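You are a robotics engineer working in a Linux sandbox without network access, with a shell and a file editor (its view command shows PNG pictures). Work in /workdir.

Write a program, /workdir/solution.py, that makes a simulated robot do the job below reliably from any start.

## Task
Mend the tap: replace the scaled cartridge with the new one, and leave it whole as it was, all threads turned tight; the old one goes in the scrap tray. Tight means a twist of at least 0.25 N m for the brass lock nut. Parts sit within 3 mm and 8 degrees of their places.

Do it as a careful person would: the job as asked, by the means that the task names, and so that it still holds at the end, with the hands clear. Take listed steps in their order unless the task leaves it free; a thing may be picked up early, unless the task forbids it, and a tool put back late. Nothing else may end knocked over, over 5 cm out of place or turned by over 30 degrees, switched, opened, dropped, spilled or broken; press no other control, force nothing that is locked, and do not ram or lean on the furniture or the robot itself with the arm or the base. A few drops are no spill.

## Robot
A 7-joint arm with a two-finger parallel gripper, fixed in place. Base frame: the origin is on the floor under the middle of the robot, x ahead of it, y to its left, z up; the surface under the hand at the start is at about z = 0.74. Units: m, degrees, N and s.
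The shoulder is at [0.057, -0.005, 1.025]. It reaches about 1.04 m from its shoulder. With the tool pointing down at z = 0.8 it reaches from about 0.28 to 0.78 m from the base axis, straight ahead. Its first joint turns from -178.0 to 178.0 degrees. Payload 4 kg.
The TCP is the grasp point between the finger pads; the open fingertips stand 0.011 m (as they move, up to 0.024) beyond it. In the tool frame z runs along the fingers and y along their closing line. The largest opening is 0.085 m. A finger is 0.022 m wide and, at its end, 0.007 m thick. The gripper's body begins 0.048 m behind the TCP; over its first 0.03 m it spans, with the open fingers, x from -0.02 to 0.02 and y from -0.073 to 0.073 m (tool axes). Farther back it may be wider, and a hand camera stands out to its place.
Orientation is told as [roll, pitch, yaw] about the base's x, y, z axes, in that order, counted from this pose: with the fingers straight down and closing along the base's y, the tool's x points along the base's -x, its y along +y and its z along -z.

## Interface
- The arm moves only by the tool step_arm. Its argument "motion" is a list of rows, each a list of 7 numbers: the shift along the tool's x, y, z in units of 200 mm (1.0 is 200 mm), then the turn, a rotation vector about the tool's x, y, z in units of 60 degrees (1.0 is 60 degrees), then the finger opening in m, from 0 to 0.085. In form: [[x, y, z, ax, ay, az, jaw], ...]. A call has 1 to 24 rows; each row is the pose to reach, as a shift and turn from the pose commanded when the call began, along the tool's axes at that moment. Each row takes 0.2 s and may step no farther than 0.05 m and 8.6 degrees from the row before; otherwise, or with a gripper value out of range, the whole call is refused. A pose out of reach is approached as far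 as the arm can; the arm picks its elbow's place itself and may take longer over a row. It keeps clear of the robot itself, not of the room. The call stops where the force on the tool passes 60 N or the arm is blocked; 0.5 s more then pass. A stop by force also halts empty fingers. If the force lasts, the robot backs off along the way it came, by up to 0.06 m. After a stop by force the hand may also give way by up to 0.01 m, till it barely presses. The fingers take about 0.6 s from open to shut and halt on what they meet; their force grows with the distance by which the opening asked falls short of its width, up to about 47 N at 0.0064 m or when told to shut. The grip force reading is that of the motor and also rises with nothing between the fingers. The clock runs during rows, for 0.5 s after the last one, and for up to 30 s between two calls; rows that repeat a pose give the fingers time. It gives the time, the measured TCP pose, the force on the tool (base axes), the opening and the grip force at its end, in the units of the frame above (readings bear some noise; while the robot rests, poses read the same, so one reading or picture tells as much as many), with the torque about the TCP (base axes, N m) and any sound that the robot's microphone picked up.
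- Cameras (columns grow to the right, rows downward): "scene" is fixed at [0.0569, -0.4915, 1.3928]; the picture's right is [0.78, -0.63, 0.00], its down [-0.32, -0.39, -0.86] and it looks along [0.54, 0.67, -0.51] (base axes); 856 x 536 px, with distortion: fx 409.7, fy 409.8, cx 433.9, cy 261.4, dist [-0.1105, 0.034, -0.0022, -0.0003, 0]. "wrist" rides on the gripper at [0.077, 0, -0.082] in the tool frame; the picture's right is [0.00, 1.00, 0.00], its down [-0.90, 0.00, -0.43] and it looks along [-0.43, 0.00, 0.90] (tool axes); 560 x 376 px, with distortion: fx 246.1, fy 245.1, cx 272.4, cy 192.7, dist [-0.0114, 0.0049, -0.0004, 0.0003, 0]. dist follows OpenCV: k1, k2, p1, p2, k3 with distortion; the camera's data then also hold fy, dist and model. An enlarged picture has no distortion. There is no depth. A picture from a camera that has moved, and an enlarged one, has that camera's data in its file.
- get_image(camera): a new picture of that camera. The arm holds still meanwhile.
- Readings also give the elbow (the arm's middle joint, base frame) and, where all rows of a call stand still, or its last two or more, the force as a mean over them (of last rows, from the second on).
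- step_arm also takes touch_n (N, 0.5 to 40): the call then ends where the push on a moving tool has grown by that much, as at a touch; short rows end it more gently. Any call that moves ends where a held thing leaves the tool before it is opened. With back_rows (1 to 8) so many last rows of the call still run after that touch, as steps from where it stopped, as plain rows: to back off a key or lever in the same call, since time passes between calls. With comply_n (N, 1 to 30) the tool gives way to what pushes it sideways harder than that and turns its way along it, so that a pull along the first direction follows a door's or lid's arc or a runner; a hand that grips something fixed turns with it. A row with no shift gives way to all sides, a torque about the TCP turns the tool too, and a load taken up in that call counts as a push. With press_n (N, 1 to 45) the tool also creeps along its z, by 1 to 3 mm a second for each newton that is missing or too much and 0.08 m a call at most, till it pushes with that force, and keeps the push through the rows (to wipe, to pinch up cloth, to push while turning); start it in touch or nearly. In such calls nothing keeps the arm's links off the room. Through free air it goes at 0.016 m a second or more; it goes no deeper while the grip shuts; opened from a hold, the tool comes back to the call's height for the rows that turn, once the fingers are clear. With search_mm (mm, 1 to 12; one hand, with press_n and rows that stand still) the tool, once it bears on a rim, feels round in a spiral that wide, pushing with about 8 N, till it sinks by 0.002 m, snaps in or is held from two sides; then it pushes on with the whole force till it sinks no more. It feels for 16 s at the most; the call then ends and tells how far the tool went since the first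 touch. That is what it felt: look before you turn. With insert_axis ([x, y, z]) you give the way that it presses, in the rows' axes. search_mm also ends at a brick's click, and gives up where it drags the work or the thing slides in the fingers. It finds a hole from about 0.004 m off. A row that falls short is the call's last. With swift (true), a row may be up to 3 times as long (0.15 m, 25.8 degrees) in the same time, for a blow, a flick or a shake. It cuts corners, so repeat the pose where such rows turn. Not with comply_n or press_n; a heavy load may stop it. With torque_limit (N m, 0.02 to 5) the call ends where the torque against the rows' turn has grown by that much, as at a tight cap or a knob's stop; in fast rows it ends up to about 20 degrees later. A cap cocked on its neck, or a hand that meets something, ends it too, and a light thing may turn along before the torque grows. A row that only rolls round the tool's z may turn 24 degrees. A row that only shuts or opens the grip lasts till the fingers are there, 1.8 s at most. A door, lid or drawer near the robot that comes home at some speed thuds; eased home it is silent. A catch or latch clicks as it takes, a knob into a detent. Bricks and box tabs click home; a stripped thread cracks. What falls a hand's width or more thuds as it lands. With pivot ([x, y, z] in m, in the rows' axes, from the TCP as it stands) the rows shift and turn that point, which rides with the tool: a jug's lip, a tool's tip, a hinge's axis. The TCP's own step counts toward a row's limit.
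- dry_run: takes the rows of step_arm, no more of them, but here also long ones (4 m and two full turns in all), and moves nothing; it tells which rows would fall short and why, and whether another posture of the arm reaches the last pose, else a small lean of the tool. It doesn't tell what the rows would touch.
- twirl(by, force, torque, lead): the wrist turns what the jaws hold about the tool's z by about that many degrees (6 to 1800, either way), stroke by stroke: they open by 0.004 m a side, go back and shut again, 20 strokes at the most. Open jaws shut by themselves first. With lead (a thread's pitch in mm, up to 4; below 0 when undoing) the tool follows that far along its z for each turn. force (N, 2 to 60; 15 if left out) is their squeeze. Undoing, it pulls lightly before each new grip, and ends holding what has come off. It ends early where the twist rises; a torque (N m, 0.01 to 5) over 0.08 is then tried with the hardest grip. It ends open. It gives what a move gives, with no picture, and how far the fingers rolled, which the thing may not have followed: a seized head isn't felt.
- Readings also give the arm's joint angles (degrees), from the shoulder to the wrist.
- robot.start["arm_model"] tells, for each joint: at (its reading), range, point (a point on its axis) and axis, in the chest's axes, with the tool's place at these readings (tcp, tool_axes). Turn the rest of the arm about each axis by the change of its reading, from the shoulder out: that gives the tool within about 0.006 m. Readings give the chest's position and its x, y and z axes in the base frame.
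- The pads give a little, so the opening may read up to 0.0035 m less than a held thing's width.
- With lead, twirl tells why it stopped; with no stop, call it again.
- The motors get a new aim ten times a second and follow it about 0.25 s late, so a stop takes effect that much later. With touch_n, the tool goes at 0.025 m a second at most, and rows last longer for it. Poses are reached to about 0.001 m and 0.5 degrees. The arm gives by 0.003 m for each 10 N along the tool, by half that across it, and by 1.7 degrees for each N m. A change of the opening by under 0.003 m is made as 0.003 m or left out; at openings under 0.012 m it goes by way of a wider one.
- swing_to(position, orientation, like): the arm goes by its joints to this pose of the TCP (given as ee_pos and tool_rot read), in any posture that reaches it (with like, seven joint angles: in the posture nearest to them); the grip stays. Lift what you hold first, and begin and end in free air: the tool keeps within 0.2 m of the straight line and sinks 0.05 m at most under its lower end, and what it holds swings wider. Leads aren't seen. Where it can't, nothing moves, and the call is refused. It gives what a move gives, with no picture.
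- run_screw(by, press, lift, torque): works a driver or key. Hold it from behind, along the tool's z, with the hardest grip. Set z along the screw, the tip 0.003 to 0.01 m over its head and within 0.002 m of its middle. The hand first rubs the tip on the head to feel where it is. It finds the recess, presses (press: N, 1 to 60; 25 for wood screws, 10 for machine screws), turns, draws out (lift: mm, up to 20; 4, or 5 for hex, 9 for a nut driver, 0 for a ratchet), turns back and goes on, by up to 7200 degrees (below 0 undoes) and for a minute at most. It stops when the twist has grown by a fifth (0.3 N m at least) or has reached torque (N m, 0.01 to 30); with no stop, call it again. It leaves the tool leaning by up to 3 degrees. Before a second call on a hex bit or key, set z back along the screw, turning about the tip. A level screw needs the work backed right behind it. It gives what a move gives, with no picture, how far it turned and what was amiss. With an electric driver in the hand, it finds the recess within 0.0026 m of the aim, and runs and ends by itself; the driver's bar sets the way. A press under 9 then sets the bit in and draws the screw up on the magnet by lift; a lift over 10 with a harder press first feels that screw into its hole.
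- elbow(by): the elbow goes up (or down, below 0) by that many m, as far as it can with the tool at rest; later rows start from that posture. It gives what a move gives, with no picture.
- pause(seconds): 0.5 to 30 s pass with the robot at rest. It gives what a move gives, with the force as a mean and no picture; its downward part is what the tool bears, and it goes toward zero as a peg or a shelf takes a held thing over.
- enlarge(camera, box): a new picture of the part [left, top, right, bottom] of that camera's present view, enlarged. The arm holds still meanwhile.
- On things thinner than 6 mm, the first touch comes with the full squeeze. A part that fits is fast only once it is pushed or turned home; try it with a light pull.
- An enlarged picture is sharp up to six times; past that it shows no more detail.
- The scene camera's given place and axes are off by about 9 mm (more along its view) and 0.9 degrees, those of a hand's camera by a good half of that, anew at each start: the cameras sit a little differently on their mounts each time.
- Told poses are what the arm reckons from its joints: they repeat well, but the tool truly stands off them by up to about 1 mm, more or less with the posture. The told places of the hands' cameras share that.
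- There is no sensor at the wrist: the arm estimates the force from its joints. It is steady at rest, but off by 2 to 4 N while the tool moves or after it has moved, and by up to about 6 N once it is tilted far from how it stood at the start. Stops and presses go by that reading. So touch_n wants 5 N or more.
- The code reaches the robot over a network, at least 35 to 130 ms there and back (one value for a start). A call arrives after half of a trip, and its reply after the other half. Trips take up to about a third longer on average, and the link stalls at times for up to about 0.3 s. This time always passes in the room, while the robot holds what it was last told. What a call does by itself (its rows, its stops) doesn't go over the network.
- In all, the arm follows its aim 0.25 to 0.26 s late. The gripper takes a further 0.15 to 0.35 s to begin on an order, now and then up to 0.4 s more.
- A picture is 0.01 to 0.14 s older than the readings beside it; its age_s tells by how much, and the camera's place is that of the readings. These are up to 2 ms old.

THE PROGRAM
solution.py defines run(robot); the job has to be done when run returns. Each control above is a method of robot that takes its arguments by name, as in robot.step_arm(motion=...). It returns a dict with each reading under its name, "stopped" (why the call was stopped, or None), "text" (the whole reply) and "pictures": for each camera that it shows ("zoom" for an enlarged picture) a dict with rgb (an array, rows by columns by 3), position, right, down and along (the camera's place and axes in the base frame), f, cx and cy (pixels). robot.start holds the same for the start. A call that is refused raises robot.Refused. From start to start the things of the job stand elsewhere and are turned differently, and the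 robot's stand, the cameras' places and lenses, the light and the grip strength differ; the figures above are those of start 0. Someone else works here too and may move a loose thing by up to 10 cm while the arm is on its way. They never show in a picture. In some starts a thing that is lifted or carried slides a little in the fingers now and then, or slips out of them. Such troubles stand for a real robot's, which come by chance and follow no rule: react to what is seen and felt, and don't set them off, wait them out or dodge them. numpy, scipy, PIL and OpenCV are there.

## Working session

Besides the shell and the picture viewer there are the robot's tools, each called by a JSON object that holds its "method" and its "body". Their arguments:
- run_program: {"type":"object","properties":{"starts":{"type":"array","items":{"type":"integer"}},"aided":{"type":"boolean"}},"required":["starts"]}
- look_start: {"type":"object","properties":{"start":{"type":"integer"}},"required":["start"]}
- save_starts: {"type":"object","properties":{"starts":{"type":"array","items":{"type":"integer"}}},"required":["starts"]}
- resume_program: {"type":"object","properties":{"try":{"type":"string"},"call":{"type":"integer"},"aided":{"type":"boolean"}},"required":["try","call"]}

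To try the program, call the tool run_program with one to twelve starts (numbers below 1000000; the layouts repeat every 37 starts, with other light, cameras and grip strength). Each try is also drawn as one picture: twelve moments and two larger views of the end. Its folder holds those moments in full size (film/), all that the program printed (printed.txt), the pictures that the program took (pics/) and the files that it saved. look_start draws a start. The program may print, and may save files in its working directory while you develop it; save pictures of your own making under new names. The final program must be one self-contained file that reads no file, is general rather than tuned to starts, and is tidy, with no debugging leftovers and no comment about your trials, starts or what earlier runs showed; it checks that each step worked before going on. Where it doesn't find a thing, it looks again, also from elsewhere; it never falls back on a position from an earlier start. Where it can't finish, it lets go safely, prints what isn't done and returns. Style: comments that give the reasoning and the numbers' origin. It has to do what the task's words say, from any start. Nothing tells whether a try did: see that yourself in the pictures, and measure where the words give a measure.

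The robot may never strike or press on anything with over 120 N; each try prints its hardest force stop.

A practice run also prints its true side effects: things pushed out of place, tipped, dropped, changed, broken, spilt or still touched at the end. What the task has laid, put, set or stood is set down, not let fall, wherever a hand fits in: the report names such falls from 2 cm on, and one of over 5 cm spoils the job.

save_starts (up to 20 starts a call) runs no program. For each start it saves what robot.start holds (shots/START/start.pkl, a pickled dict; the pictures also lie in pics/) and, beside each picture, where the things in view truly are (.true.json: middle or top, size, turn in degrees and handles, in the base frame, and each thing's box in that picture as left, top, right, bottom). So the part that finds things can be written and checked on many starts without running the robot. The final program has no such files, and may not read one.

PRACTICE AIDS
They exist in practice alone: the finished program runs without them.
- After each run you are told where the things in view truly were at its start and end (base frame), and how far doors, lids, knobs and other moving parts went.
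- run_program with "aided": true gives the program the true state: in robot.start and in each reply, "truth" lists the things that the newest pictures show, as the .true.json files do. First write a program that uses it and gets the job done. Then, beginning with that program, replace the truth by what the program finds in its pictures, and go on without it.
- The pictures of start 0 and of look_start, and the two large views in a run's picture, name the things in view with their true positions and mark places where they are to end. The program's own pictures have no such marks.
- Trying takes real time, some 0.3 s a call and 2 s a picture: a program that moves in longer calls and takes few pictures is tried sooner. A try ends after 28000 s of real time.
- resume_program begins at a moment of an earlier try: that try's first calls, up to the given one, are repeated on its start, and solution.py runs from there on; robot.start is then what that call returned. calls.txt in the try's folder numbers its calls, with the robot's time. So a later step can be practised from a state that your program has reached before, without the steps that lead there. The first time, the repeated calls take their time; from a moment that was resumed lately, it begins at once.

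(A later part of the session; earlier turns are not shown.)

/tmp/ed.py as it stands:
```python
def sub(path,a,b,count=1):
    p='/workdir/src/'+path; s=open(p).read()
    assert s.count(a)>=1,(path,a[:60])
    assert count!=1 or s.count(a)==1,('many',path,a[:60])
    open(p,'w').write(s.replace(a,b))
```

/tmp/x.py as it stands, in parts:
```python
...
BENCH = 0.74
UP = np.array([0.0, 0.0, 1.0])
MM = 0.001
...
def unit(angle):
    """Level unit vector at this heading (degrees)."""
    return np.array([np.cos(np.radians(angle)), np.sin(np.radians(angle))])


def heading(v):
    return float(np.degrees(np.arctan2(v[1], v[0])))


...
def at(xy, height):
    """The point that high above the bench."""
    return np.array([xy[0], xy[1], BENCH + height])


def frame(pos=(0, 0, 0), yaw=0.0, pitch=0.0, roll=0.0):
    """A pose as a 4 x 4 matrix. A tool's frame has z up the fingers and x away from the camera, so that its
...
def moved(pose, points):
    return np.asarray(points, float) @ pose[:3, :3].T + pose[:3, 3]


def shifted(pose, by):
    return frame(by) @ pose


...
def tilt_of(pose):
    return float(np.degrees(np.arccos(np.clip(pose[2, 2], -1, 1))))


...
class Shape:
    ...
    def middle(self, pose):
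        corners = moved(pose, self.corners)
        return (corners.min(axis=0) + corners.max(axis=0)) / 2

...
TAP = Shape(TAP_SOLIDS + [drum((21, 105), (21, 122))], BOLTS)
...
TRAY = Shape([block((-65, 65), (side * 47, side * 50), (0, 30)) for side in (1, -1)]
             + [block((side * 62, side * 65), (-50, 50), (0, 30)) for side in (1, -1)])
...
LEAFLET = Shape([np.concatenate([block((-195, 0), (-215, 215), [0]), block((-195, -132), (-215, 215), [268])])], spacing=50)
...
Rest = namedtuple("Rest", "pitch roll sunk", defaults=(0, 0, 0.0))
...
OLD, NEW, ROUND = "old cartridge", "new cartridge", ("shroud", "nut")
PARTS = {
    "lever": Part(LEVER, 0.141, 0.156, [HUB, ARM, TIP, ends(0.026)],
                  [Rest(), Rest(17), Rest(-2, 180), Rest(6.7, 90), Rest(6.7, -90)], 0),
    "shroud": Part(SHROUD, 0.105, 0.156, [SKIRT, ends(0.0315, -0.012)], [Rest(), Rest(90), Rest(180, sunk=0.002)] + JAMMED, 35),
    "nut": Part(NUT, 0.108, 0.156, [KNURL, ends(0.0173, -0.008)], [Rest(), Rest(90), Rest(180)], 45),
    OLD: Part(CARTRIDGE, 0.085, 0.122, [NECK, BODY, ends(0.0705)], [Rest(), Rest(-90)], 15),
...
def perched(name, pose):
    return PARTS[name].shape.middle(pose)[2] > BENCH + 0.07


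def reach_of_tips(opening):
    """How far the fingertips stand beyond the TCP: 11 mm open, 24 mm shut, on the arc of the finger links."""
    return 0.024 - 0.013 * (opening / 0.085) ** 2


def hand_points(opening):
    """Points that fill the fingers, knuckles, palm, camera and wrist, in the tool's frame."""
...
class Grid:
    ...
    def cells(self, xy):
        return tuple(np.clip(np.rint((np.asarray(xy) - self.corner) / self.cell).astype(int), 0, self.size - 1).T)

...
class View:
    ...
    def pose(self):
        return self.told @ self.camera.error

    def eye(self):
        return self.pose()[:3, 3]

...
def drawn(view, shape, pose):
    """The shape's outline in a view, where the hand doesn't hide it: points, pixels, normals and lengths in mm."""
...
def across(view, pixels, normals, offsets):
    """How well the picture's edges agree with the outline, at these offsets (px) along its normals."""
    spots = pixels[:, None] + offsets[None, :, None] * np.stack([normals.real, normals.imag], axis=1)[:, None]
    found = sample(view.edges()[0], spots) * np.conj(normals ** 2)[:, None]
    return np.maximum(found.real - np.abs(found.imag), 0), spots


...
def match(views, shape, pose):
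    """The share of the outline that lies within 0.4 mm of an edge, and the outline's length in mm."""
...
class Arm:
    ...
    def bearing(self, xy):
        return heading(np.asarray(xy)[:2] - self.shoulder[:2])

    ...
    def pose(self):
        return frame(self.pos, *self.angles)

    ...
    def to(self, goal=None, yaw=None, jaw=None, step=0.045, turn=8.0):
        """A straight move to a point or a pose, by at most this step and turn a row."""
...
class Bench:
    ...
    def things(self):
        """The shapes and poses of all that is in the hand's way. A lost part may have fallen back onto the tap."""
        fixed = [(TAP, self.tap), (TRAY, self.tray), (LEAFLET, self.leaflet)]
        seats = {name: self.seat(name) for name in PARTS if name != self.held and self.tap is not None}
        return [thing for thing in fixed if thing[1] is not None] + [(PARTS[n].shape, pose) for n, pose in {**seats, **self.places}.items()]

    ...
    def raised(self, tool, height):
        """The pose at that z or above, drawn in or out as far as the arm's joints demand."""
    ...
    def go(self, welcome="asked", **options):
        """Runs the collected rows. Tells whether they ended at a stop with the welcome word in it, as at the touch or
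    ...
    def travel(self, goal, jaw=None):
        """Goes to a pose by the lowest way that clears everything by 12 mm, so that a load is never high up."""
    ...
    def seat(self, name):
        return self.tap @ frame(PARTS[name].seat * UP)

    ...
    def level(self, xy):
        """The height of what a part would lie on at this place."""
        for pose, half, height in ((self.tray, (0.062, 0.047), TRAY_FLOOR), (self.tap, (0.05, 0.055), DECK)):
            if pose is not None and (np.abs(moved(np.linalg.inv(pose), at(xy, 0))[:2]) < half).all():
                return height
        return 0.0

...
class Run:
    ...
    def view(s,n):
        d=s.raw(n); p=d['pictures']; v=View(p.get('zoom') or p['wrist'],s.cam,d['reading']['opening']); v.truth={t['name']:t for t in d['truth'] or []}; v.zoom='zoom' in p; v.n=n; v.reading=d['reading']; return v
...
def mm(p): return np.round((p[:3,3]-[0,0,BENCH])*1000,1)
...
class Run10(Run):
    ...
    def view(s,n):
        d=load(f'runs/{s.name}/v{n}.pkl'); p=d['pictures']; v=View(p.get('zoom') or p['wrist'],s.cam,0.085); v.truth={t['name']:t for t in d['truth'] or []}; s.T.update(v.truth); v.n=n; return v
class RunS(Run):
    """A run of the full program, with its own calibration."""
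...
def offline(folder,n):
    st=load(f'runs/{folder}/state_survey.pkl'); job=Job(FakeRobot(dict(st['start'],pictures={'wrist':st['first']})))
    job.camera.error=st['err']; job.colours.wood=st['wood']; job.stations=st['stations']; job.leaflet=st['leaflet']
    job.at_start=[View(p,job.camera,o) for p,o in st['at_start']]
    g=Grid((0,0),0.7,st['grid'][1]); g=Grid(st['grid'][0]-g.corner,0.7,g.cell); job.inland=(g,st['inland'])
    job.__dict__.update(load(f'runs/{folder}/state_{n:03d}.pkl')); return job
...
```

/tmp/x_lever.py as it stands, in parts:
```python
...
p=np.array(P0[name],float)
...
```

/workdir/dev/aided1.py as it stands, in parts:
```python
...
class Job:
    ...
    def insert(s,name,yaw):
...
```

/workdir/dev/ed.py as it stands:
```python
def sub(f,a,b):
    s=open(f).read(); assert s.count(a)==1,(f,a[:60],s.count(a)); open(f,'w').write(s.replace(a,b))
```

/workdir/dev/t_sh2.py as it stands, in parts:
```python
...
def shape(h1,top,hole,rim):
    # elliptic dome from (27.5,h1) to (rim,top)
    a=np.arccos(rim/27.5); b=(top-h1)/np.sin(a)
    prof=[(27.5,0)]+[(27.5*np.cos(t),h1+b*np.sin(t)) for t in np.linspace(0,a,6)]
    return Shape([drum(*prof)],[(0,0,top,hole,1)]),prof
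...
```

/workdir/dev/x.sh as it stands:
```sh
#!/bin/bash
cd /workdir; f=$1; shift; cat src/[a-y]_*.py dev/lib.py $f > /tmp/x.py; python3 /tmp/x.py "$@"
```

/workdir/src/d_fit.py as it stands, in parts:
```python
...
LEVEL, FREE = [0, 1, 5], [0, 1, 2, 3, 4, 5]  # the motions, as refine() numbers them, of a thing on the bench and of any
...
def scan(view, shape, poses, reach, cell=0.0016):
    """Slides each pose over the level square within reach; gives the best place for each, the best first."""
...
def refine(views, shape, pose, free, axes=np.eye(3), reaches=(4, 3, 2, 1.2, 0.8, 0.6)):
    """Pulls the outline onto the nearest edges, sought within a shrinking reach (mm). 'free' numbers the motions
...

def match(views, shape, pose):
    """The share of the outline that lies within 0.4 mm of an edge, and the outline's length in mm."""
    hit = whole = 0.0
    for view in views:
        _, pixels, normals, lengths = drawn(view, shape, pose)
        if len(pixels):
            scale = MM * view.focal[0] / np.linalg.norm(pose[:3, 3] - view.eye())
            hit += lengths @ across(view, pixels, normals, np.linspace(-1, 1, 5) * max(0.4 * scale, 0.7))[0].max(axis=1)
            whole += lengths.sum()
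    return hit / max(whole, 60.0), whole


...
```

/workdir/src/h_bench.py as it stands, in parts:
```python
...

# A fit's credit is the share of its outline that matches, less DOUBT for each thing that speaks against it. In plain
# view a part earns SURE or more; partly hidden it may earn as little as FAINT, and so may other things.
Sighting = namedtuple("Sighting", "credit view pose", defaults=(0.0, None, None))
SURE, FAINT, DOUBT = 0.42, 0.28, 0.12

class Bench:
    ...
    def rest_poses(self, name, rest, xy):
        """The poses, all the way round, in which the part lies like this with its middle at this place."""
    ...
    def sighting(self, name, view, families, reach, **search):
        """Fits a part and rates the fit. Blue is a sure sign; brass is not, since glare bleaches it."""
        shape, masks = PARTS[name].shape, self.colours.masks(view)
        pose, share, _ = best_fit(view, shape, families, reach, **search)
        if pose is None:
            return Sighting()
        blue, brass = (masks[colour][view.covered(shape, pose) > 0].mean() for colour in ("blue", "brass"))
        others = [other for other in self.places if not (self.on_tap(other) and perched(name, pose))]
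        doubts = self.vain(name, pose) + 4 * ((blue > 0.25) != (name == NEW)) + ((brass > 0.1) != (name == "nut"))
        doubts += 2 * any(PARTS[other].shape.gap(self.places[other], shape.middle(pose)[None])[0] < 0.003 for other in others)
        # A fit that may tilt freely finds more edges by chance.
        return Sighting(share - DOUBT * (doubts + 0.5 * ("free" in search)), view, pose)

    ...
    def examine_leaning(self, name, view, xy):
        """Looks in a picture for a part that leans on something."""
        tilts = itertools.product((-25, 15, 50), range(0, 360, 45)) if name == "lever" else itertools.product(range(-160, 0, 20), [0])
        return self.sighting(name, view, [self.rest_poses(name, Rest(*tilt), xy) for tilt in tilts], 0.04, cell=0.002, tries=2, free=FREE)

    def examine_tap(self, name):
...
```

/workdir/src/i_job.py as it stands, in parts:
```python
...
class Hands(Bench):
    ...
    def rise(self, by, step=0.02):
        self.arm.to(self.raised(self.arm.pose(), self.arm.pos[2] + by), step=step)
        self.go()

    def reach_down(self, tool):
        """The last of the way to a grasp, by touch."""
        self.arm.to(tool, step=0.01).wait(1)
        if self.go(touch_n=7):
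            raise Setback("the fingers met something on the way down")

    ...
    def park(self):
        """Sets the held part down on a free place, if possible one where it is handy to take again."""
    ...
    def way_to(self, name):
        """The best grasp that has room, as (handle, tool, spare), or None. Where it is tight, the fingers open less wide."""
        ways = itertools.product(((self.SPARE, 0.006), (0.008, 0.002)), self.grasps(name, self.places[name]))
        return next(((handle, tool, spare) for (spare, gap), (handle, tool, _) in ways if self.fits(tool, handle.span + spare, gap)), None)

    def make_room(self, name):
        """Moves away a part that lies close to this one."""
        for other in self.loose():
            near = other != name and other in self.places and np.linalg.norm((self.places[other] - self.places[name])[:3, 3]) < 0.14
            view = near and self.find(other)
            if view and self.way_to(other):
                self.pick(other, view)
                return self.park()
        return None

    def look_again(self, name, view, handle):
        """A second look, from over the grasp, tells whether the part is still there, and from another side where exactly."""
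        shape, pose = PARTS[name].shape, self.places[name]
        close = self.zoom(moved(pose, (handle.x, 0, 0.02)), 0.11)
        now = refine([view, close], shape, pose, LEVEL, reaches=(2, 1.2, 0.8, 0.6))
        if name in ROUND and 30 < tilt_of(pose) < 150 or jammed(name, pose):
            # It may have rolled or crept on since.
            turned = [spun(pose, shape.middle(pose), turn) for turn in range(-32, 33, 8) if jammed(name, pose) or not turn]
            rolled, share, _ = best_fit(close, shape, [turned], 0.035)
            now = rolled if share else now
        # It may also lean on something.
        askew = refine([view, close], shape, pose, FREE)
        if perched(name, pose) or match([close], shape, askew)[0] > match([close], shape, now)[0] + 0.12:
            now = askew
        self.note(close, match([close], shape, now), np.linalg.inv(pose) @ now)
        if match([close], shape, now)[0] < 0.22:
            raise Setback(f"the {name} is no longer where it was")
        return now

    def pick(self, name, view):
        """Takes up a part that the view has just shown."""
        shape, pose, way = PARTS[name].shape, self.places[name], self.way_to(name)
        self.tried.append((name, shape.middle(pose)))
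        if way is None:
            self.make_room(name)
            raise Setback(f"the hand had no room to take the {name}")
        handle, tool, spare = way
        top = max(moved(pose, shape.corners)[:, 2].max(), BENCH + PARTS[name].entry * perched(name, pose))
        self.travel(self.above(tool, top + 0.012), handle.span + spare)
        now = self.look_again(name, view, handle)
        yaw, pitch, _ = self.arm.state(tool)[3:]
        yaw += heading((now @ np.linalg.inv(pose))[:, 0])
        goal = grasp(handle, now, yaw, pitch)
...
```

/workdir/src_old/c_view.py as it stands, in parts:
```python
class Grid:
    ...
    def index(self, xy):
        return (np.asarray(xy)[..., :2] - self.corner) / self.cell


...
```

View /workdir/pics/a.png

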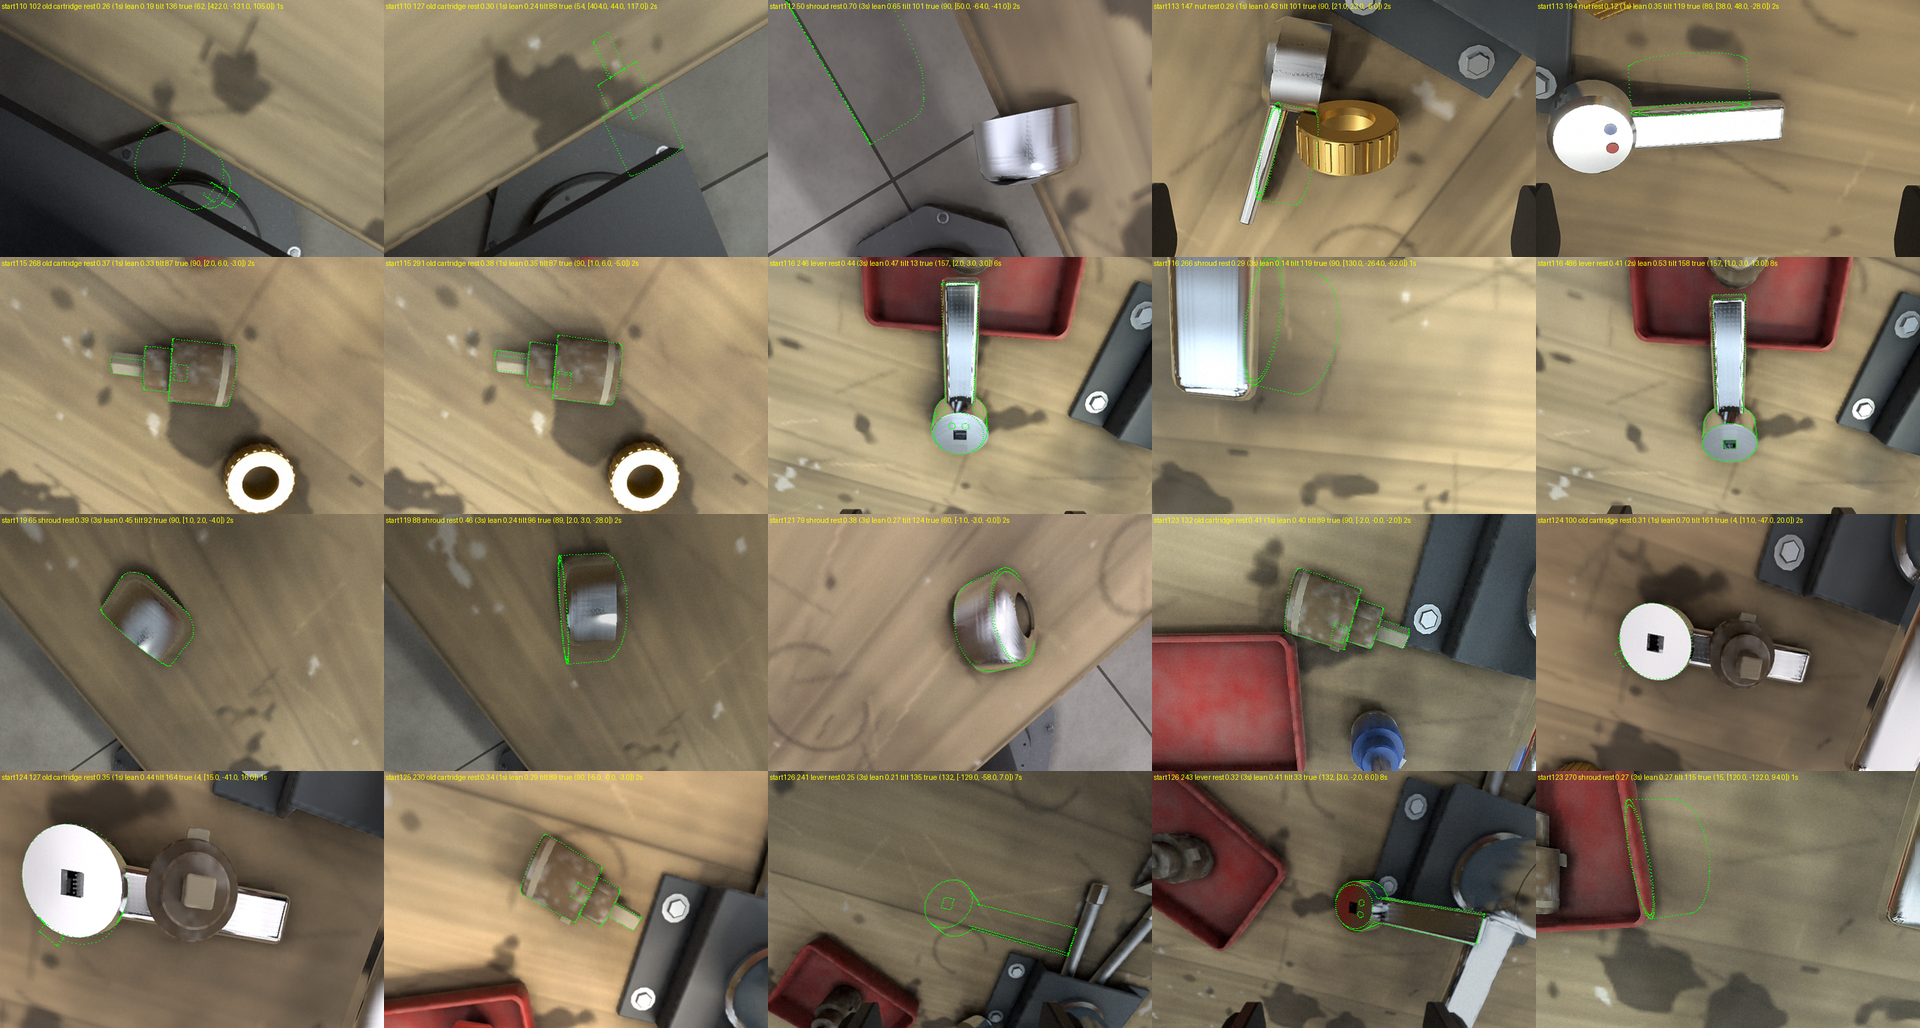

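```bash
cd /workdir && cat > dev/t_dir.py <<'EOF'
import scipy.linalg
SH={'LEVER':['chrome mixer lever'],'SHROUD':['chrome dome shroud'],'NUT':['brass lock nut'],'CARTRIDGE':['scaled cartridge','new cartridge']}
rows=[]
for f in sorted(glob.glob('runs/02[0-9]_start*')+glob.glob('runs/01[5-9]_start*')):
    if not glob.glob(f+'/state_survey.pkl') or not glob.glob(f+'/p000*'): continue
    name=f[5:]; L=open(f+'/log.txt').read().split('\n'); n=0; last=None; R=RunS(name)
    have={int(p.split('/p')[-1][:3]) for p in glob.glob(f+'/p*_examine.pkl')+glob.glob(f+'/p*_examine_tap.pkl')}
    for l in L:
        m=re.match(r'(\d+) ',l)
        if m: n=int(m[1])
        m=re.match(r'\s+fit (\w+) ([\d.]+) (\[.*?\]) (\[.*?\])',l)
        if m and m[1] in SH and n+1 in have and n+1!=last:
            last=n+1; v=R.view(n+1); shape=globals()[m[1]]; p=eval(m[3]); a=eval(m[4]); pose=frame(np.array(p)*MM+BENCH*UP,a[2],a[1],a[0])
            if not v.truth: continue
            d=min([np.linalg.norm(np.array(v.truth[t]['centre'])-shape.middle(pose)) for t in SH[m[1]] if t in v.truth]+[9])
            _,px,nr,ln=drawn(v,shape,pose)
            if len(px)<10: continue
            scale=MM*v.focal[0]/np.linalg.norm(pose[:3,3]-v.eye())
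            hit=across(v,px,nr,np.linspace(-1,1,5)*max(.4*scale,.7))[0].max(axis=1)
            s=ln@hit/max(ln.sum(),60)
            ways=np.exp(1j*np.radians(np.arange(0,180,15))); w=((nr[:,None]*ways.conj()).real**2)*ln[:,None]
            worst=((hit@w)/w.sum(axis=0)).min()
            rows.append((name,n+1,m[1],d,s,worst,tilt_of(pose),perched('nut',pose),ln.sum()))
pickle.dump(rows,open('/tmp/dir.pkl','wb'))
import collections
for k in SH:
    for true in (1,0):
        r=np.array([(x[4],x[5]) for x in rows if x[2]==k and (x[3]<0.015)==true])
        if len(r): print(k,true,len(r),'share',np.percentile(r[:,0],[0,2,10,50,90,98,100]).round(2),'worst',np.percentile(r[:,1],[0,2,10,50,90,98,100]).round(2))
for x in rows:
    if (x[3]>=0.015 and x[4]>0.38) or (x[3]<0.015 and x[5]<0.27): print(x[0],x[1],x[2],'d %.0f s %.2f w %.2f tilt %.0f'%(x[3]*1e3,x[4],x[5],x[6]),x[7],int(x[8]))
EOF
export OMP_NUM_THREADS=1; time dev/x.sh dev/t_dir.py
```

```text
Traceback (most recent call last):
  File "/tmp/x.py", line 1745, in <module>
    name=f[5:]; L=open(f+'/log.txt').read().split('\n'); n=0; last=None; R=RunS(name)
                                                                           ~~~~^^^^^^
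  File "/tmp/x.py", line 1719, in __init__
    s.name=name; d=s.raw(0); s.start=dict(d['reading'],pictures=d['pictures']); s.cam=Camera(s.start); s.st=load(f'runs/{name}/state_survey.pkl'); s.cam.error=s.st['err']
                                                                                                            ~~~~^^^^^^^^^^^^^^^^^^^^^^^^^^^^^^^^^
  File "/tmp/x.py", line 1684, in load
    def load(f): return pickle.load(open(f,'rb'))
                        ~~~~~~~~~~~^^^^^^^^^^^^^^
EOFError: Ran out of input

real	0m1.113s
user	0m1.018s
sys	0m0.079s
```

```bash
cd /workdir && sed -i "s/if not glob.glob(f+'\/state_survey.pkl') or/if not glob.glob(f+'\/state_survey.pkl') or os.path.getsize(f+'\/state_survey.pkl')<100 or/; 1s/.*/import os/" dev/t_dir.py; export OMP_NUM_THREADS=1; time dev/x.sh dev/t_dir.py
```

```text
LEVER 1 224 share [0.43 0.46 0.56 0.64 0.7  0.73 0.78] worst [0.25 0.38 0.45 0.56 0.66 0.68 0.74]
LEVER 0 56 share [0.25 0.36 0.42 0.48 0.52 0.56 0.57] worst [0.04 0.19 0.26 0.38 0.44 0.46 0.49]
SHROUD 1 208 share [0.23 0.27 0.56 0.64 0.72 0.77 0.78] worst [0.21 0.23 0.49 0.61 0.71 0.76 0.77]
SHROUD 0 138 share [0.1  0.14 0.22 0.34 0.46 0.55 0.59] worst [0.01 0.02 0.04 0.17 0.28 0.45 0.58]
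NUT 1 180 share [0.33 0.49 0.54 0.79 0.86 0.89 0.9 ] worst [0.24 0.43 0.51 0.78 0.85 0.88 0.89]
NUT 0 21 share [0.09 0.09 0.1  0.21 0.62 0.65 0.67] worst [0.02 0.03 0.05 0.15 0.27 0.39 0.4 ]
CARTRIDGE 1 274 share [0.3  0.33 0.41 0.62 0.73 0.75 0.76] worst [0.27 0.31 0.38 0.61 0.72 0.75 0.76]
CARTRIDGE 0 35 share [0.09 0.16 0.25 0.42 0.44 0.45 0.45] worst [0.03 0.03 0.04 0.34 0.4  0.42 0.42]
020_start6 82 LEVER d 7 s 0.51 w 0.27 tilt 90 False 420
020_start6 84 LEVER d 7 s 0.53 w 0.25 tilt 90 False 377
020_start6 136 SHROUD d 4 s 0.27 w 0.24 tilt 137 False 353
020_start6 141 SHROUD d 4 s 0.28 w 0.23 tilt 137 False 354
020_start6 153 SHROUD d 4 s 0.27 w 0.23 tilt 137 False 357
020_start69 46 LEVER d 38 s 0.49 w 0.19 tilt 178 False 530
020_start69 111 SHROUD d 4 s 0.26 w 0.21 tilt 137 False 384
020_start69 113 SHROUD d 435 s 0.42 w 0.37 tilt 90 False 189
020_start69 126 SHROUD d 4 s 0.27 w 0.21 tilt 137 False 382
026_start112 48 SHROUD d 40 s 0.42 w 0.18 tilt 108 False 283
026_start112 60 SHROUD d 39 s 0.43 w 0.16 tilt 108 False 281
026_start112 79 SHROUD d 39 s 0.43 w 0.16 tilt 108 False 284
026_start112 91 SHROUD d 39 s 0.43 w 0.15 tilt 108 False 283
026_start112 103 SHROUD d 39 s 0.43 w 0.15 tilt 108 False 285
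026_start112 122 SHROUD d 39 s 0.43 w 0.16 tilt 108 False 284
026_start112 134 SHROUD d 39 s 0.43 w 0.15 tilt 108 False 284
026_start112 146 SHROUD d 39 s 0.42 w 0.15 tilt 108 False 284
026_start112 161 SHROUD d 40 s 0.42 w 0.17 tilt 108 False 284
026_start112 163 SHROUD d 76 s 0.39 w 0.26 tilt 108 False 289
026_start112 173 SHROUD d 39 s 0.43 w 0.16 tilt 108 False 285
026_start112 182 SHROUD d 74 s 0.40 w 0.28 tilt 108 False 287
026_start112 192 SHROUD d 40 s 0.42 w 0.17 tilt 108 False 283
026_start112 194 SHROUD d 76 s 0.40 w 0.28 tilt 108 False 287
026_start112 204 SHROUD d 39 s 0.40 w 0.16 tilt 108 False 282
026_start112 223 SHROUD d 38 s 0.43 w 0.17 tilt 108 False 284
026_start112 244 SHROUD d 39 s 0.43 w 0.17 tilt 108 False 285
026_start112 246 SHROUD d 75 s 0.40 w 0.27 tilt 108 False 289
026_start112 256 SHROUD d 39 s 0.42 w 0.15 tilt 108 False 283
026_start113 147 NUT d 31 s 0.41 w 0.27 tilt 90 False 122
026_start113 170 NUT d 33 s 0.63 w 0.23 tilt 90 False 258
026_start113 192 NUT d 98 s 0.67 w 0.38 tilt 90 False 140
026_start113 204 NUT d 82 s 0.44 w 0.40 tilt 180 False 405
026_start114 47 SHROUD d 16 s 0.50 w 0.47 tilt 160 False 441
026_start114 103 SHROUD d 16 s 0.50 w 0.48 tilt 160 False 442
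026_start115 181 SHROUD d 16 s 0.59 w 0.58 tilt 160 False 436
026_start116 34 LEVER d 17 s 0.56 w 0.31 tilt 178 False 525
026_start116 36 LEVER d 17 s 0.45 w 0.27 tilt 178 False 408
026_start116 50 LEVER d 16 s 0.47 w 0.38 tilt 178 False 421
026_start116 73 LEVER d 17 s 0.46 w 0.23 tilt 178 False 410
026_start116 150 LEVER d 17 s 0.43 w 0.26 tilt 178 False 416
026_start116 246 LEVER d 16 s 0.38 w 0.28 tilt 0 False 499
026_start116 256 LEVER d 16 s 0.51 w 0.33 tilt 0 False 613
026_start116 268 SHROUD d 44 s 0.45 w 0.25 tilt 90 False 375
026_start116 277 LEVER d 18 s 0.46 w 0.34 tilt 178 False 415
026_start116 291 SHROUD d 44 s 0.44 w 0.20 tilt 90 False 379
026_start116 305 SHROUD d 44 s 0.44 w 0.20 tilt 90 False 379
026_start116 324 LEVER d 17 s 0.57 w 0.38 tilt 178 False 524
026_start116 326 LEVER d 18 s 0.48 w 0.34 tilt 178 False 410
026_start116 342 SHROUD d 43 s 0.45 w 0.22 tilt 90 False 382
026_start116 359 SHROUD d 43 s 0.45 w 0.23 tilt 90 False 380
026_start116 365 LEVER d 18 s 0.44 w 0.36 tilt 178 False 417
026_start116 382 SHROUD d 44 s 0.47 w 0.25 tilt 90 False 386
026_start116 399 SHROUD d 43 s 0.46 w 0.25 tilt 90 False 381
026_start116 405 LEVER d 17 s 0.43 w 0.35 tilt 178 False 417
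026_start116 423 SHROUD d 43 s 0.46 w 0.27 tilt 90 False 381
026_start116 440 SHROUD d 43 s 0.46 w 0.25 tilt 90 False 381
026_start116 446 LEVER d 18 s 0.43 w 0.34 tilt 178 False 416
026_start116 463 SHROUD d 44 s 0.47 w 0.25 tilt 90 False 386
026_start116 480 SHROUD d 43 s 0.46 w 0.24 tilt 90 False 380
026_start116 486 LEVER d 18 s 0.41 w 0.27 tilt 178 False 411
026_start116 496 LEVER d 18 s 0.55 w 0.31 tilt 178 False 527
026_start116 498 LEVER d 18 s 0.45 w 0.33 tilt 178 False 410
026_start116 512 SHROUD d 43 s 0.45 w 0.22 tilt 90 False 379
026_start116 526 SHROUD d 43 s 0.47 w 0.25 tilt 90 False 380
026_start116 532 LEVER d 17 s 0.43 w 0.36 tilt 178 False 416
026_start116 549 SHROUD d 43 s 0.47 w 0.24 tilt 90 False 380
026_start117 86 NUT d 220 s 0.62 w 0.16 tilt 90 False 321
026_start119 49 SHROUD d 397 s 0.47 w 0.06 tilt 90 False 371
026_start119 65 SHROUD d 31 s 0.39 w 0.22 tilt 90 False 381
026_start119 67 SHROUD d 516 s 0.56 w 0.25 tilt 90 False 372
026_start119 100 SHROUD d 15 s 0.30 w 0.22 tilt 108 False 244
026_start119 114 SHROUD d 352 s 0.43 w 0.06 tilt 90 False 360
026_start119 116 SHROUD d 347 s 0.39 w 0.36 tilt 90 False 186
026_start119 118 SHROUD d 343 s 0.40 w 0.35 tilt 90 False 184
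026_start119 120 SHROUD d 340 s 0.40 w 0.36 tilt 90 False 185
026_start119 130 SHROUD d 343 s 0.40 w 0.35 tilt 90 False 185
026_start119 141 SHROUD d 10 s 0.23 w 0.21 tilt 136 False 369
026_start119 143 SHROUD d 501 s 0.55 w 0.25 tilt 90 False 367
026_start119 155 SHROUD d 365 s 0.41 w 0.35 tilt 108 False 273
026_start119 189 SHROUD d 506 s 0.55 w 0.25 tilt 90 False 372
026_start120 95 SHROUD d 17 s 0.48 w 0.44 tilt 160 False 407
029_start123 134 CARTRIDGE d 181 s 0.44 w 0.42 tilt 8 True 390
029_start124 102 CARTRIDGE d 155 s 0.45 w 0.37 tilt 5 True 363
029_start124 149 LEVER d 168 s 0.52 w 0.43 tilt 13 True 577
029_start124 167 CARTRIDGE d 156 s 0.42 w 0.41 tilt 7 True 387
029_start124 176 LEVER d 167 s 0.54 w 0.44 tilt 12 True 577
029_start124 201 LEVER d 171 s 0.52 w 0.44 tilt 14 True 577
029_start124 219 CARTRIDGE d 155 s 0.44 w 0.39 tilt 7 True 377
029_start124 228 LEVER d 168 s 0.54 w 0.49 tilt 10 True 582
029_start124 340 LEVER d 177 s 0.50 w 0.43 tilt 19 True 559
029_start124 348 LEVER d 179 s 0.52 w 0.44 tilt 23 True 545
029_start124 350 LEVER d 179 s 0.51 w 0.43 tilt 23 True 545
029_start124 359 LEVER d 176 s 0.50 w 0.43 tilt 19 True 558
029_start124 361 LEVER d 176 s 0.51 w 0.44 tilt 19 True 558
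029_start124 369 LEVER d 187 s 0.45 w 0.44 tilt 4 True 561
029_start124 371 LEVER d 177 s 0.49 w 0.43 tilt 20 True 556
029_start124 379 LEVER d 187 s 0.44 w 0.44 tilt 4 True 568
029_start124 381 LEVER d 186 s 0.46 w 0.46 tilt 3 True 567
029_start124 386 LEVER d 176 s 0.48 w 0.43 tilt 19 True 558
029_start124 388 LEVER d 176 s 0.47 w 0.43 tilt 19 True 558
029_start124 396 LEVER d 177 s 0.47 w 0.42 tilt 20 True 555
029_start124 398 LEVER d 176 s 0.48 w 0.42 tilt 20 True 556
029_start124 406 LEVER d 177 s 0.50 w 0.43 tilt 20 True 556
029_start124 408 LEVER d 177 s 0.50 w 0.43 tilt 20 True 555
029_start124 416 LEVER d 176 s 0.49 w 0.41 tilt 20 True 556
029_start125 232 CARTRIDGE d 183 s 0.42 w 0.34 tilt 17 True 402
029_start125 234 CARTRIDGE d 182 s 0.43 w 0.36 tilt 17 True 402
029_start125 246 CARTRIDGE d 183 s 0.43 w 0.35 tilt 17 True 404
029_start125 250 CARTRIDGE d 183 s 0.43 w 0.34 tilt 17 True 403
029_start125 262 CARTRIDGE d 183 s 0.44 w 0.37 tilt 17 True 400
029_start125 266 CARTRIDGE d 184 s 0.43 w 0.34 tilt 17 True 402
029_start125 278 CARTRIDGE d 183 s 0.44 w 0.36 tilt 17 True 402
029_start125 282 CARTRIDGE d 183 s 0.42 w 0.33 tilt 17 True 399
029_start125 294 CARTRIDGE d 183 s 0.43 w 0.35 tilt 17 True 403
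029_start125 298 CARTRIDGE d 186 s 0.43 w 0.41 tilt 7 True 370
029_start125 310 CARTRIDGE d 183 s 0.44 w 0.36 tilt 17 True 401
029_start125 322 CARTRIDGE d 184 s 0.42 w 0.33 tilt 17 True 421
029_start125 326 CARTRIDGE d 183 s 0.45 w 0.36 tilt 17 True 400
029_start125 338 CARTRIDGE d 183 s 0.42 w 0.35 tilt 17 True 403
029_start125 342 CARTRIDGE d 183 s 0.43 w 0.34 tilt 17 True 403
029_start125 354 CARTRIDGE d 187 s 0.43 w 0.42 tilt 7 True 382
029_start125 366 CARTRIDGE d 183 s 0.44 w 0.36 tilt 17 True 402
029_start126 245 LEVER d 125 s 0.48 w 0.38 tilt 21 True 540
029_start126 247 LEVER d 125 s 0.48 w 0.38 tilt 22 True 534
029_start126 256 LEVER d 125 s 0.45 w 0.38 tilt 21 True 539
029_start126 258 LEVER d 125 s 0.45 w 0.36 tilt 21 True 539
029_start126 267 LEVER d 125 s 0.48 w 0.40 tilt 21 True 540
029_start126 269 LEVER d 124 s 0.46 w 0.41 tilt 21 True 536
029_start126 278 LEVER d 125 s 0.48 w 0.38 tilt 21 True 539
029_start126 280 LEVER d 124 s 0.47 w 0.39 tilt 21 True 540
029_start126 289 LEVER d 125 s 0.46 w 0.36 tilt 22 True 539
029_start126 291 LEVER d 124 s 0.47 w 0.36 tilt 21 True 540
029_start126 300 LEVER d 129 s 0.42 w 0.37 tilt 5 True 566
029_start126 302 LEVER d 125 s 0.49 w 0.40 tilt 21 True 540
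029_start126 311 LEVER d 125 s 0.49 w 0.39 tilt 21 True 538
029_start126 313 LEVER d 125 s 0.48 w 0.39 tilt 22 True 535
029_start126 322 LEVER d 125 s 0.46 w 0.40 tilt 21 True 535
029_start127 116 NUT d 4 s 0.33 w 0.24 tilt 21 True 344
029_start130 64 SHROUD d 177 s 0.54 w 0.19 tilt 90 False 369
real	0m45.309s
user	0m39.765s
sys	0m3.512s
```

```bash
cd /workdir && cat > /tmp/e3.py <<'EOF'
import sys,re; sys.path.insert(0,'dev')
from ed import sub
D='src/d_fit.py'
s=open(D).read()
i=s.index('def match(')
s=s[:i]+'''def match(views, shape, pose, strict=False):
    """The share of the outline that lies within 0.4 mm of an edge, and the outline's length in mm. One straight edge
    may suit much of an outline, so the strict share is that of the direction which matches least."""
    ways = np.exp(1j * np.radians(np.arange(0, 180, 15)))
    hit, whole = np.zeros((2, len(ways)))
    for view in views:
        _, pixels, normals, lengths = drawn(view, shape, pose)
        if len(pixels):
            scale = MM * view.focal[0] / np.linalg.norm(pose[:3, 3] - view.eye())
            weights = lengths[:, None] * 2 * (normals[:, None] * ways).real ** 2
            hit += across(view, pixels, normals, np.linspace(-1, 1, 5) * max(0.4 * scale, 0.7))[0].max(axis=1) @ weights
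            whole += weights.sum(axis=0)
    return (hit / np.maximum(whole, 60.0)).min() if strict else hit.mean() / max(whole.mean(), 60.0), whole.mean()


def best_fit(view, shape, families, reach, cell=0.0016, tries=4, free=LEVEL, strict=False):
    """Of the best few poses of each family, slid on their level and refined, the one that explains most edges and is
    contradicted least. Gives the pose, its matched share (chance gives 0.15) and its outline's length."""
    fits = [(None, 0.0, 0.0)]
    for poses in families:
        for pose in scan(view, shape, poses, reach, cell)[:tries]:
            pose = refine([view], shape, pose, free)
            fits.append((pose, *match([view], shape, pose, strict)))
    return max(fits, key=lambda fit: fit[1] ** 2 * fit[2])


'''
open(D,'w').write(s)
H='src/h_bench.py'
sub(H,'best_fit(view, shape, families, reach, **search)','best_fit(view, shape, families, reach, strict=True, **search)')
sub(H,'SURE, FAINT, DOUBT = 0.42, 0.28, 0.12','SURE, FAINT, DOUBT = 0.4, 0.22, 0.1')
sub(H,"is the share of its outline that matches","is the strict share of its outline that matches")
sub(H,'''        tilts = itertools.product((-25, 15, 50), range(0, 360, 45)) if name == "lever" else itertools.product(range(-160, 0, 20), [0])
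        return self.sighting(name, view, [self.rest_poses(name, Rest(*tilt), xy) for tilt in tilts], 0.04, cell=0.002, tries=2, free=FREE)
''','''        rests = [Rest(-pitch) for pitch in range(20, 170 if name in ROUND else 110, 20)]
        if name == "lever":
            rests = [Rest(pitch, roll) for pitch in (-25, 15, 50) for roll in range(0, 360, 45)]
        return self.sighting(name, view, [self.rest_poses(name, rest, xy) for rest in rests], 0.04, cell=0.002, tries=3, free=FREE)
''')
EOF
python3 /tmp/e3.py; tail -c 300 src_030/d_fit.py | cat -A | tail -4; head -3 src/e_camera.py; export OMP_NUM_THREADS=1; dev/x.sh dev/t_lean.py; cp pics/a.png pics/b.png; dev/x.sh dev/t_perch3.py
```

```text
            fits.append((pose, *match([view], shape, pose)))$
    return max(fits, key=lambda fit: fit[1] ** 2 * fit[2])$
$
$
class Camera:
    """The hand camera sits a little off its told place. Only with the right error do all views agree about the
    bench's stains and grain, and do the open pads show where they are."""
start110 102 old cartridge rest 0.06 (1s) lean 0.06 tilt 95 true (62, [371.0, -140.0, 110.0]) 1s
start110 127 old cartridge rest 0.07 (1s) lean 0.03 tilt 21 true (54, [420.0, -27.0, 95.0]) 1s
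start112 50 shroud rest 0.27 (3s) lean 0.25 tilt 101 true (90, [50.0, -47.0, -39.0]) 2s
start113 147 nut rest 0.20 (0s) lean 0.22 tilt 101 true (90, [21.0, 23.0, -6.0]) 2s
start113 194 nut rest 0.02 (0s) lean 0.05 tilt 98 true (89, [61.0, 71.0, 7.0]) 1s
start115 268 old cartridge rest 0.31 (1s) lean 0.26 tilt 87 true (90, [2.0, 6.0, -3.0]) 1s
start115 291 old cartridge rest 0.33 (1s) lean 0.33 tilt 87 true (90, [1.0, 6.0, -5.0]) 1s
start116 246 lever rest 0.29 (3s) lean 0.51 tilt 156 true (157, [-1.0, 2.0, 6.0]) 8s
start116 266 shroud rest 0.09 (3s) lean 0.01 tilt 119 true (90, [130.0, -264.0, -62.0]) 2s
start116 486 lever rest 0.26 (3s) lean 0.53 tilt 158 true (157, [1.0, 3.0, 13.0]) 8s
start119 65 shroud rest 0.61 (3s) lean 0.34 tilt 92 true (90, [1.0, 2.0, -4.0]) 2s
start119 88 shroud rest 0.28 (3s) lean 0.17 tilt 96 true (89, [2.0, 3.0, -28.0]) 2s
start121 79 shroud rest 0.25 (3s) lean 0.22 tilt 98 true (60, [-8.0, -2.0, -19.0]) 2s
start123 132 old cartridge rest 0.35 (1s) lean 0.38 tilt 89 true (90, [-2.0, -0.0, -2.0]) 1s
start124 100 old cartridge rest 0.28 (1s) lean 0.19 tilt 16 true (4, [2.0, -8.0, -3.0]) 1s
start124 127 old cartridge rest 0.34 (1s) lean 0.20 tilt 22 true (4, [2.0, -7.0, 12.0]) 1s
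start125 230 old cartridge rest 0.34 (1s) lean 0.29 tilt 89 true (90, [-5.0, -0.0, -3.0]) 1s
start126 241 lever rest 0.19 (3s) lean 0.22 tilt 135 true (132, [-129.0, -58.0, 7.0]) 7s
start126 243 lever rest 0.21 (3s) lean 0.32 tilt 33 true (132, [3.0, -2.0, 6.0]) 11s
start123 270 shroud rest 0.10 (4s) lean 0.05 tilt 119 true (15, [124.0, -121.0, 103.0]) 2s
start123 89 nut credit 0.54 seat False share 0.62 brass 0.67 blue 0.00 tilt 24 true (22, [1.0, 0.0, -1.0]) 2s
start123 134 old cartridge credit 0.23 seat False share 0.40 brass 0.73 blue 0.00 tilt 15 true (90, [-41.0, 119.0, -128.0]) 2s
start123 272 shroud credit 0.57 seat False share 0.63 brass 0.06 blue 0.08 tilt 14 true (15, [1.0, -0.0, 1.0]) 3s
start124 102 old cartridge credit 0.30 seat True share 0.31 brass 0.87 blue 0.00 tilt 0 true (4, [-86.0, 82.0, -72.0]) 3s
start124 149 lever credit 0.32 seat False share 0.52 brass 0.31 blue 0.00 tilt 14 true (177, [-65.0, 93.0, -123.0]) 6s
start124 167 old cartridge credit 0.22 seat True share 0.32 brass 0.88 blue 0.00 tilt 0 true (4, [-86.0, 82.0, -72.0]) 2s
start124 176 lever credit 0.32 seat False share 0.51 brass 0.31 blue 0.00 tilt 14 true (177, [-65.0, 93.0, -123.0]) 6s
start124 219 old cartridge credit 0.25 seat True share 0.31 brass 0.87 blue 0.00 tilt 0 true (4, [-86.0, 82.0, -72.0]) 2s
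start124 228 lever credit 0.32 seat False share 0.52 brass 0.31 blue 0.00 tilt 13 true (177, [-65.0, 93.0, -124.0]) 6s
start125 164 shroud credit 0.51 seat False share 0.60 brass 0.10 blue 0.00 tilt 30 true (30, [1.0, 3.0, 1.0]) 2s
start125 232 old cartridge credit 0.22 seat False share 0.40 brass 0.72 blue 0.00 tilt 16 true (90, [28.0, 131.0, -129.0]) 3s
start126 108 new cartridge credit 0.51 seat False share 0.56 brass 0.00 blue 0.78 tilt 0 true (0, [1.0, 1.0, -1.0]) 3s
start126 160 nut credit 0.56 seat False share 0.62 brass 0.58 blue 0.13 tilt 22 true (21, [-1.0, -0.0, -1.0]) 2s
start126 245 lever credit 0.37 seat False share 0.44 brass 0.00 blue 0.08 tilt 12 true (132, [-19.0, 62.0, -115.0]) 6s
start127 63 shroud credit 0.53 seat False share 0.61 brass 0.02 blue 0.00 tilt 36 true (36, [-0.0, 2.0, 3.0]) 3s
start127 116 nut credit 0.41 seat False share 0.53 brass 0.89 blue 0.00 tilt 48 true (47, [2.0, 1.0, -2.0]) 2s
start127 138 nut credit 0.33 seat False share 0.46 brass 0.91 blue 0.00 tilt 49 true (49, [1.0, 0.0, 1.0]) 2s
start127 203 old cartridge credit 0.37 seat False share 0.43 brass 0.02 blue 0.00 tilt 14 true (13, [-3.0, -2.0, 0.0]) 2s
start127 274 nut credit 0.53 seat False share 0.59 brass 0.59 blue 0.15 tilt 26 true (23, [2.0, 0.0, -2.0]) 2s
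start128 61 shroud credit 0.59 seat True share 0.67 brass 0.00 blue 0.00 tilt 0 true (0, [0.0, -0.0, 2.0]) 2s
start128 111 nut credit 0.54 seat False share 0.64 brass 0.68 blue 0.00 tilt 24 true (23, [1.0, 0.0, -1.0]) 2s
start128 153 old cartridge credit 0.37 seat False share 0.46 brass 0.00 blue 0.00 tilt 54 true (55, [4.0, -4.0, 7.0]) 3s
start128 170 old cartridge credit 0.39 seat False share 0.48 brass 0.00 blue 0.00 tilt 49 true (50, [4.0, -4.0, 5.0]) 2s
start128 281 new cartridge credit 0.43 seat False share 0.52 brass 0.00 blue 0.73 tilt 60 true (61, [-5.0, 3.0, 4.0]) 2s
start129 87 nut credit 0.61 seat False share 0.67 brass 0.62 blue 0.00 tilt 24 true (21, [1.0, 0.0, -1.0]) 2s
start129 186 new cartridge credit 0.44 seat False share 0.55 brass 0.00 blue 0.78 tilt 49 true (49, [4.0, 1.0, 6.0]) 2s
start130 66 shroud credit 0.54 seat False share 0.62 brass 0.03 blue 0.00 tilt 37 true (37, [-2.0, -0.0, 3.0]) 2s
start131 51 shroud credit 0.47 seat False share 0.64 brass 0.12 blue 0.00 tilt 24 true (24, [2.0, -2.0, 5.0]) 2s
```

```bash
cd /workdir && cat > /tmp/e4.py <<'EOF'
import sys,re; sys.path.insert(0,'dev')
from ed import sub
J='src/i_job.py'
sub(J,'''        """Moves away a part that lies close to this one."""
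''','''        """Moves away a part that lies close to this one, or else this one itself."""
''')
sub(J,'''                return self.park()
        return None

''','''                return self.park()
        return None if perched(name, self.places[name]) else self.nudge(name)

    def pushes(self, name):
        """Yields the ways to push a part 60 mm with the shut fingertips, as the tool's first pose and its stroke.
        Those that leave the part in the open and near the robot come first."""
        part, pose = PARTS[name], self.places[name]
        core, body = moved(pose, part.handles[-1].width / 2 * UP), moved(pose, part.shape.filling) + 0.005 * UP

        def gap(points, strokes):
            return min(shape.gap(place, points + stroke).min() for shape, place in self.things() if place is not pose for stroke in strokes)

        ways = [np.r_[unit(angle), 0] for angle in range(0, 360, 15)]
        ways.sort(key=lambda way: 0.1 * np.linalg.norm(core + 0.06 * way - self.arm.shoulder) - min(0.04, gap(body, [0.06 * way])))
        for way in ways:
            if self.inland[1][self.inland[0].cells(core[:2] + 0.06 * way[:2])] < 0.06 or gap(body, np.outer((0.02, 0.04, 0.06), way)) < -0.003:
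                continue
            for pitch, back, twist in itertools.product((0, 30, 55), (0.04, 0.055), range(60, 301, 30)):
                tips = at(core - back * way, self.level(core[:2]) + 0.005 + 0.011 * np.sin(np.radians(pitch)))
                tool, stroke = frame(tips, self.arm.bearing(core) + twist, pitch) @ frame(reach_of_tips(0.0) * UP), (back + 0.03) * way
                if self.fits(tool, 0.0, 0.002) and gap(moved(tool, hand_points(0.0)), np.linspace(0, stroke, 7)) > 0.002:
                    yield tool, stroke

    def nudge(self, name):
        """Pushes a part that lies too close to the tap or the tray into the open."""
        for tool, stroke in itertools.islice(self.pushes(name), 1):
            self.travel(self.raised(tool, tool[2, 3] + 0.05), 0.0)
            self.reach_down(tool)
            self.arm.to(shifted(tool, stroke), step=0.005)
            self.go(touch_n=12)
            self.places[name] = shifted(self.places[name], stroke * 0.06 / np.linalg.norm(stroke))
            self.arm.to(self.arm.pos - 0.15 * stroke, step=0.01)
            self.rise(0.05)

''')
EOF
python3 /tmp/e4.py; cat > dev/t_nudge.py <<'EOF'
import multiprocessing as mp
def one(seed):
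    rng=np.random.default_rng(seed); name='029_start%d'%rng.choice([123,124,125,126,127,128,129,130])
    job=offline(name,int(sorted(glob.glob(f'runs/{name}/state_[0-9]*.pkl'))[1][-7:-4]))
    job.places={n:job.seat(n) for n in ('nut',OLD)}
    while True:
        part=rng.choice(['lever','lever','shroud','nut',OLD]); P=PARTS[part]; rest=P.rests[rng.integers(min(len(P.rests),5 if part=='lever' else 3))]
        xy=moved(job.tap,(rng.uniform(-.15,.16),rng.uniform(-.12,.12),0))[:2]
        poses=job.rest_poses(part,rest,xy); pose=poses[rng.integers(len(poses))]
        pts=moved(pose,P.shape.filling)+0.003*UP
        if job.level(xy)==0 and min(s.gap(p,pts).min() for s,p in [(TAP,job.tap),(TRAY,job.tray),(LEAFLET,job.leaflet)] if p is not None)>0: break
    job.places[part]=pose
    if job.way_to(part): return part,'ok'
    t0=time.time(); p=next(job.pushes(part),None); loc=np.round(moved(np.linalg.inv(job.tap),P.shape.middle(pose))*1e3)
    if p is None: return part,'stuck',name,loc,rest,round(heading((np.linalg.inv(job.tap)@pose)[:,0])),round(time.time()-t0)
    job.places[part]=shifted(pose,p[1]*0.06/np.linalg.norm(p[1]))
    return part,'pushed' if job.way_to(part) else 'still',name,loc,rest,round(time.time()-t0)
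if __name__=='__main__':
    with mp.Pool(2) as Q: R=Q.map(one,range(400),1)
    import collections; print(sorted(collections.Counter(r[:2] for r in R).items()))
    for r in R:
        if r[1] in('stuck','still'): print(*r)
EOF
export OMP_NUM_THREADS=1; time dev/x.sh dev/t_nudge.py
```

```text
[((np.str_('lever'), 'ok'), 108), ((np.str_('lever'), 'pushed'), 12), ((np.str_('lever'), 'still'), 2), ((np.str_('lever'), 'stuck'), 3), ((np.str_('nut'), 'ok'), 91), ((np.str_('nut'), 'pushed'), 5), ((np.str_('nut'), 'stuck'), 1), ((np.str_('old cartridge'), 'ok'), 101), ((np.str_('old cartridge'), 'pushed'), 4), ((np.str_('old cartridge'), 'still'), 2), ((np.str_('old cartridge'), 'stuck'), 2), ((np.str_('shroud'), 'ok'), 66), ((np.str_('shroud'), 'pushed'), 3)]
lever still 029_start127 [-138. -108.   21.] Rest(pitch=6.7, roll=90, sunk=0.0) 0
lever stuck 029_start127 [-124.   31.   21.] Rest(pitch=6.7, roll=-90, sunk=0.0) 108 3
lever stuck 029_start127 [-107.  -42.   21.] Rest(pitch=6.7, roll=-90, sunk=0.0) -90 3
old cartridge still 029_start128 [77. 38. 19.] Rest(pitch=-90, roll=0, sunk=0.0) 3
lever stuck 029_start129 [ 71. -21.  18.] Rest(pitch=17, roll=0, sunk=0.0) -96 5
old cartridge still 029_start124 [91. 20. 19.] Rest(pitch=-90, roll=0, sunk=0.0) 2
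old cartridge stuck 029_start126 [-88. -47.  19.] Rest(pitch=-90, roll=0, sunk=0.0) -180 6
old cartridge stuck 029_start125 [ 92. -27.  35.] Rest(pitch=0, roll=0, sunk=0.0) -20 3
lever still 029_start128 [47. 85. 21.] Rest(pitch=6.7, roll=-90, sunk=0.0) 2
nut stuck 029_start128 [78. -0.  9.] Rest(pitch=0, roll=0, sunk=0.0) 180 5
real	1m11.258s
user	2m14.203s
sys	0m2.960s
```

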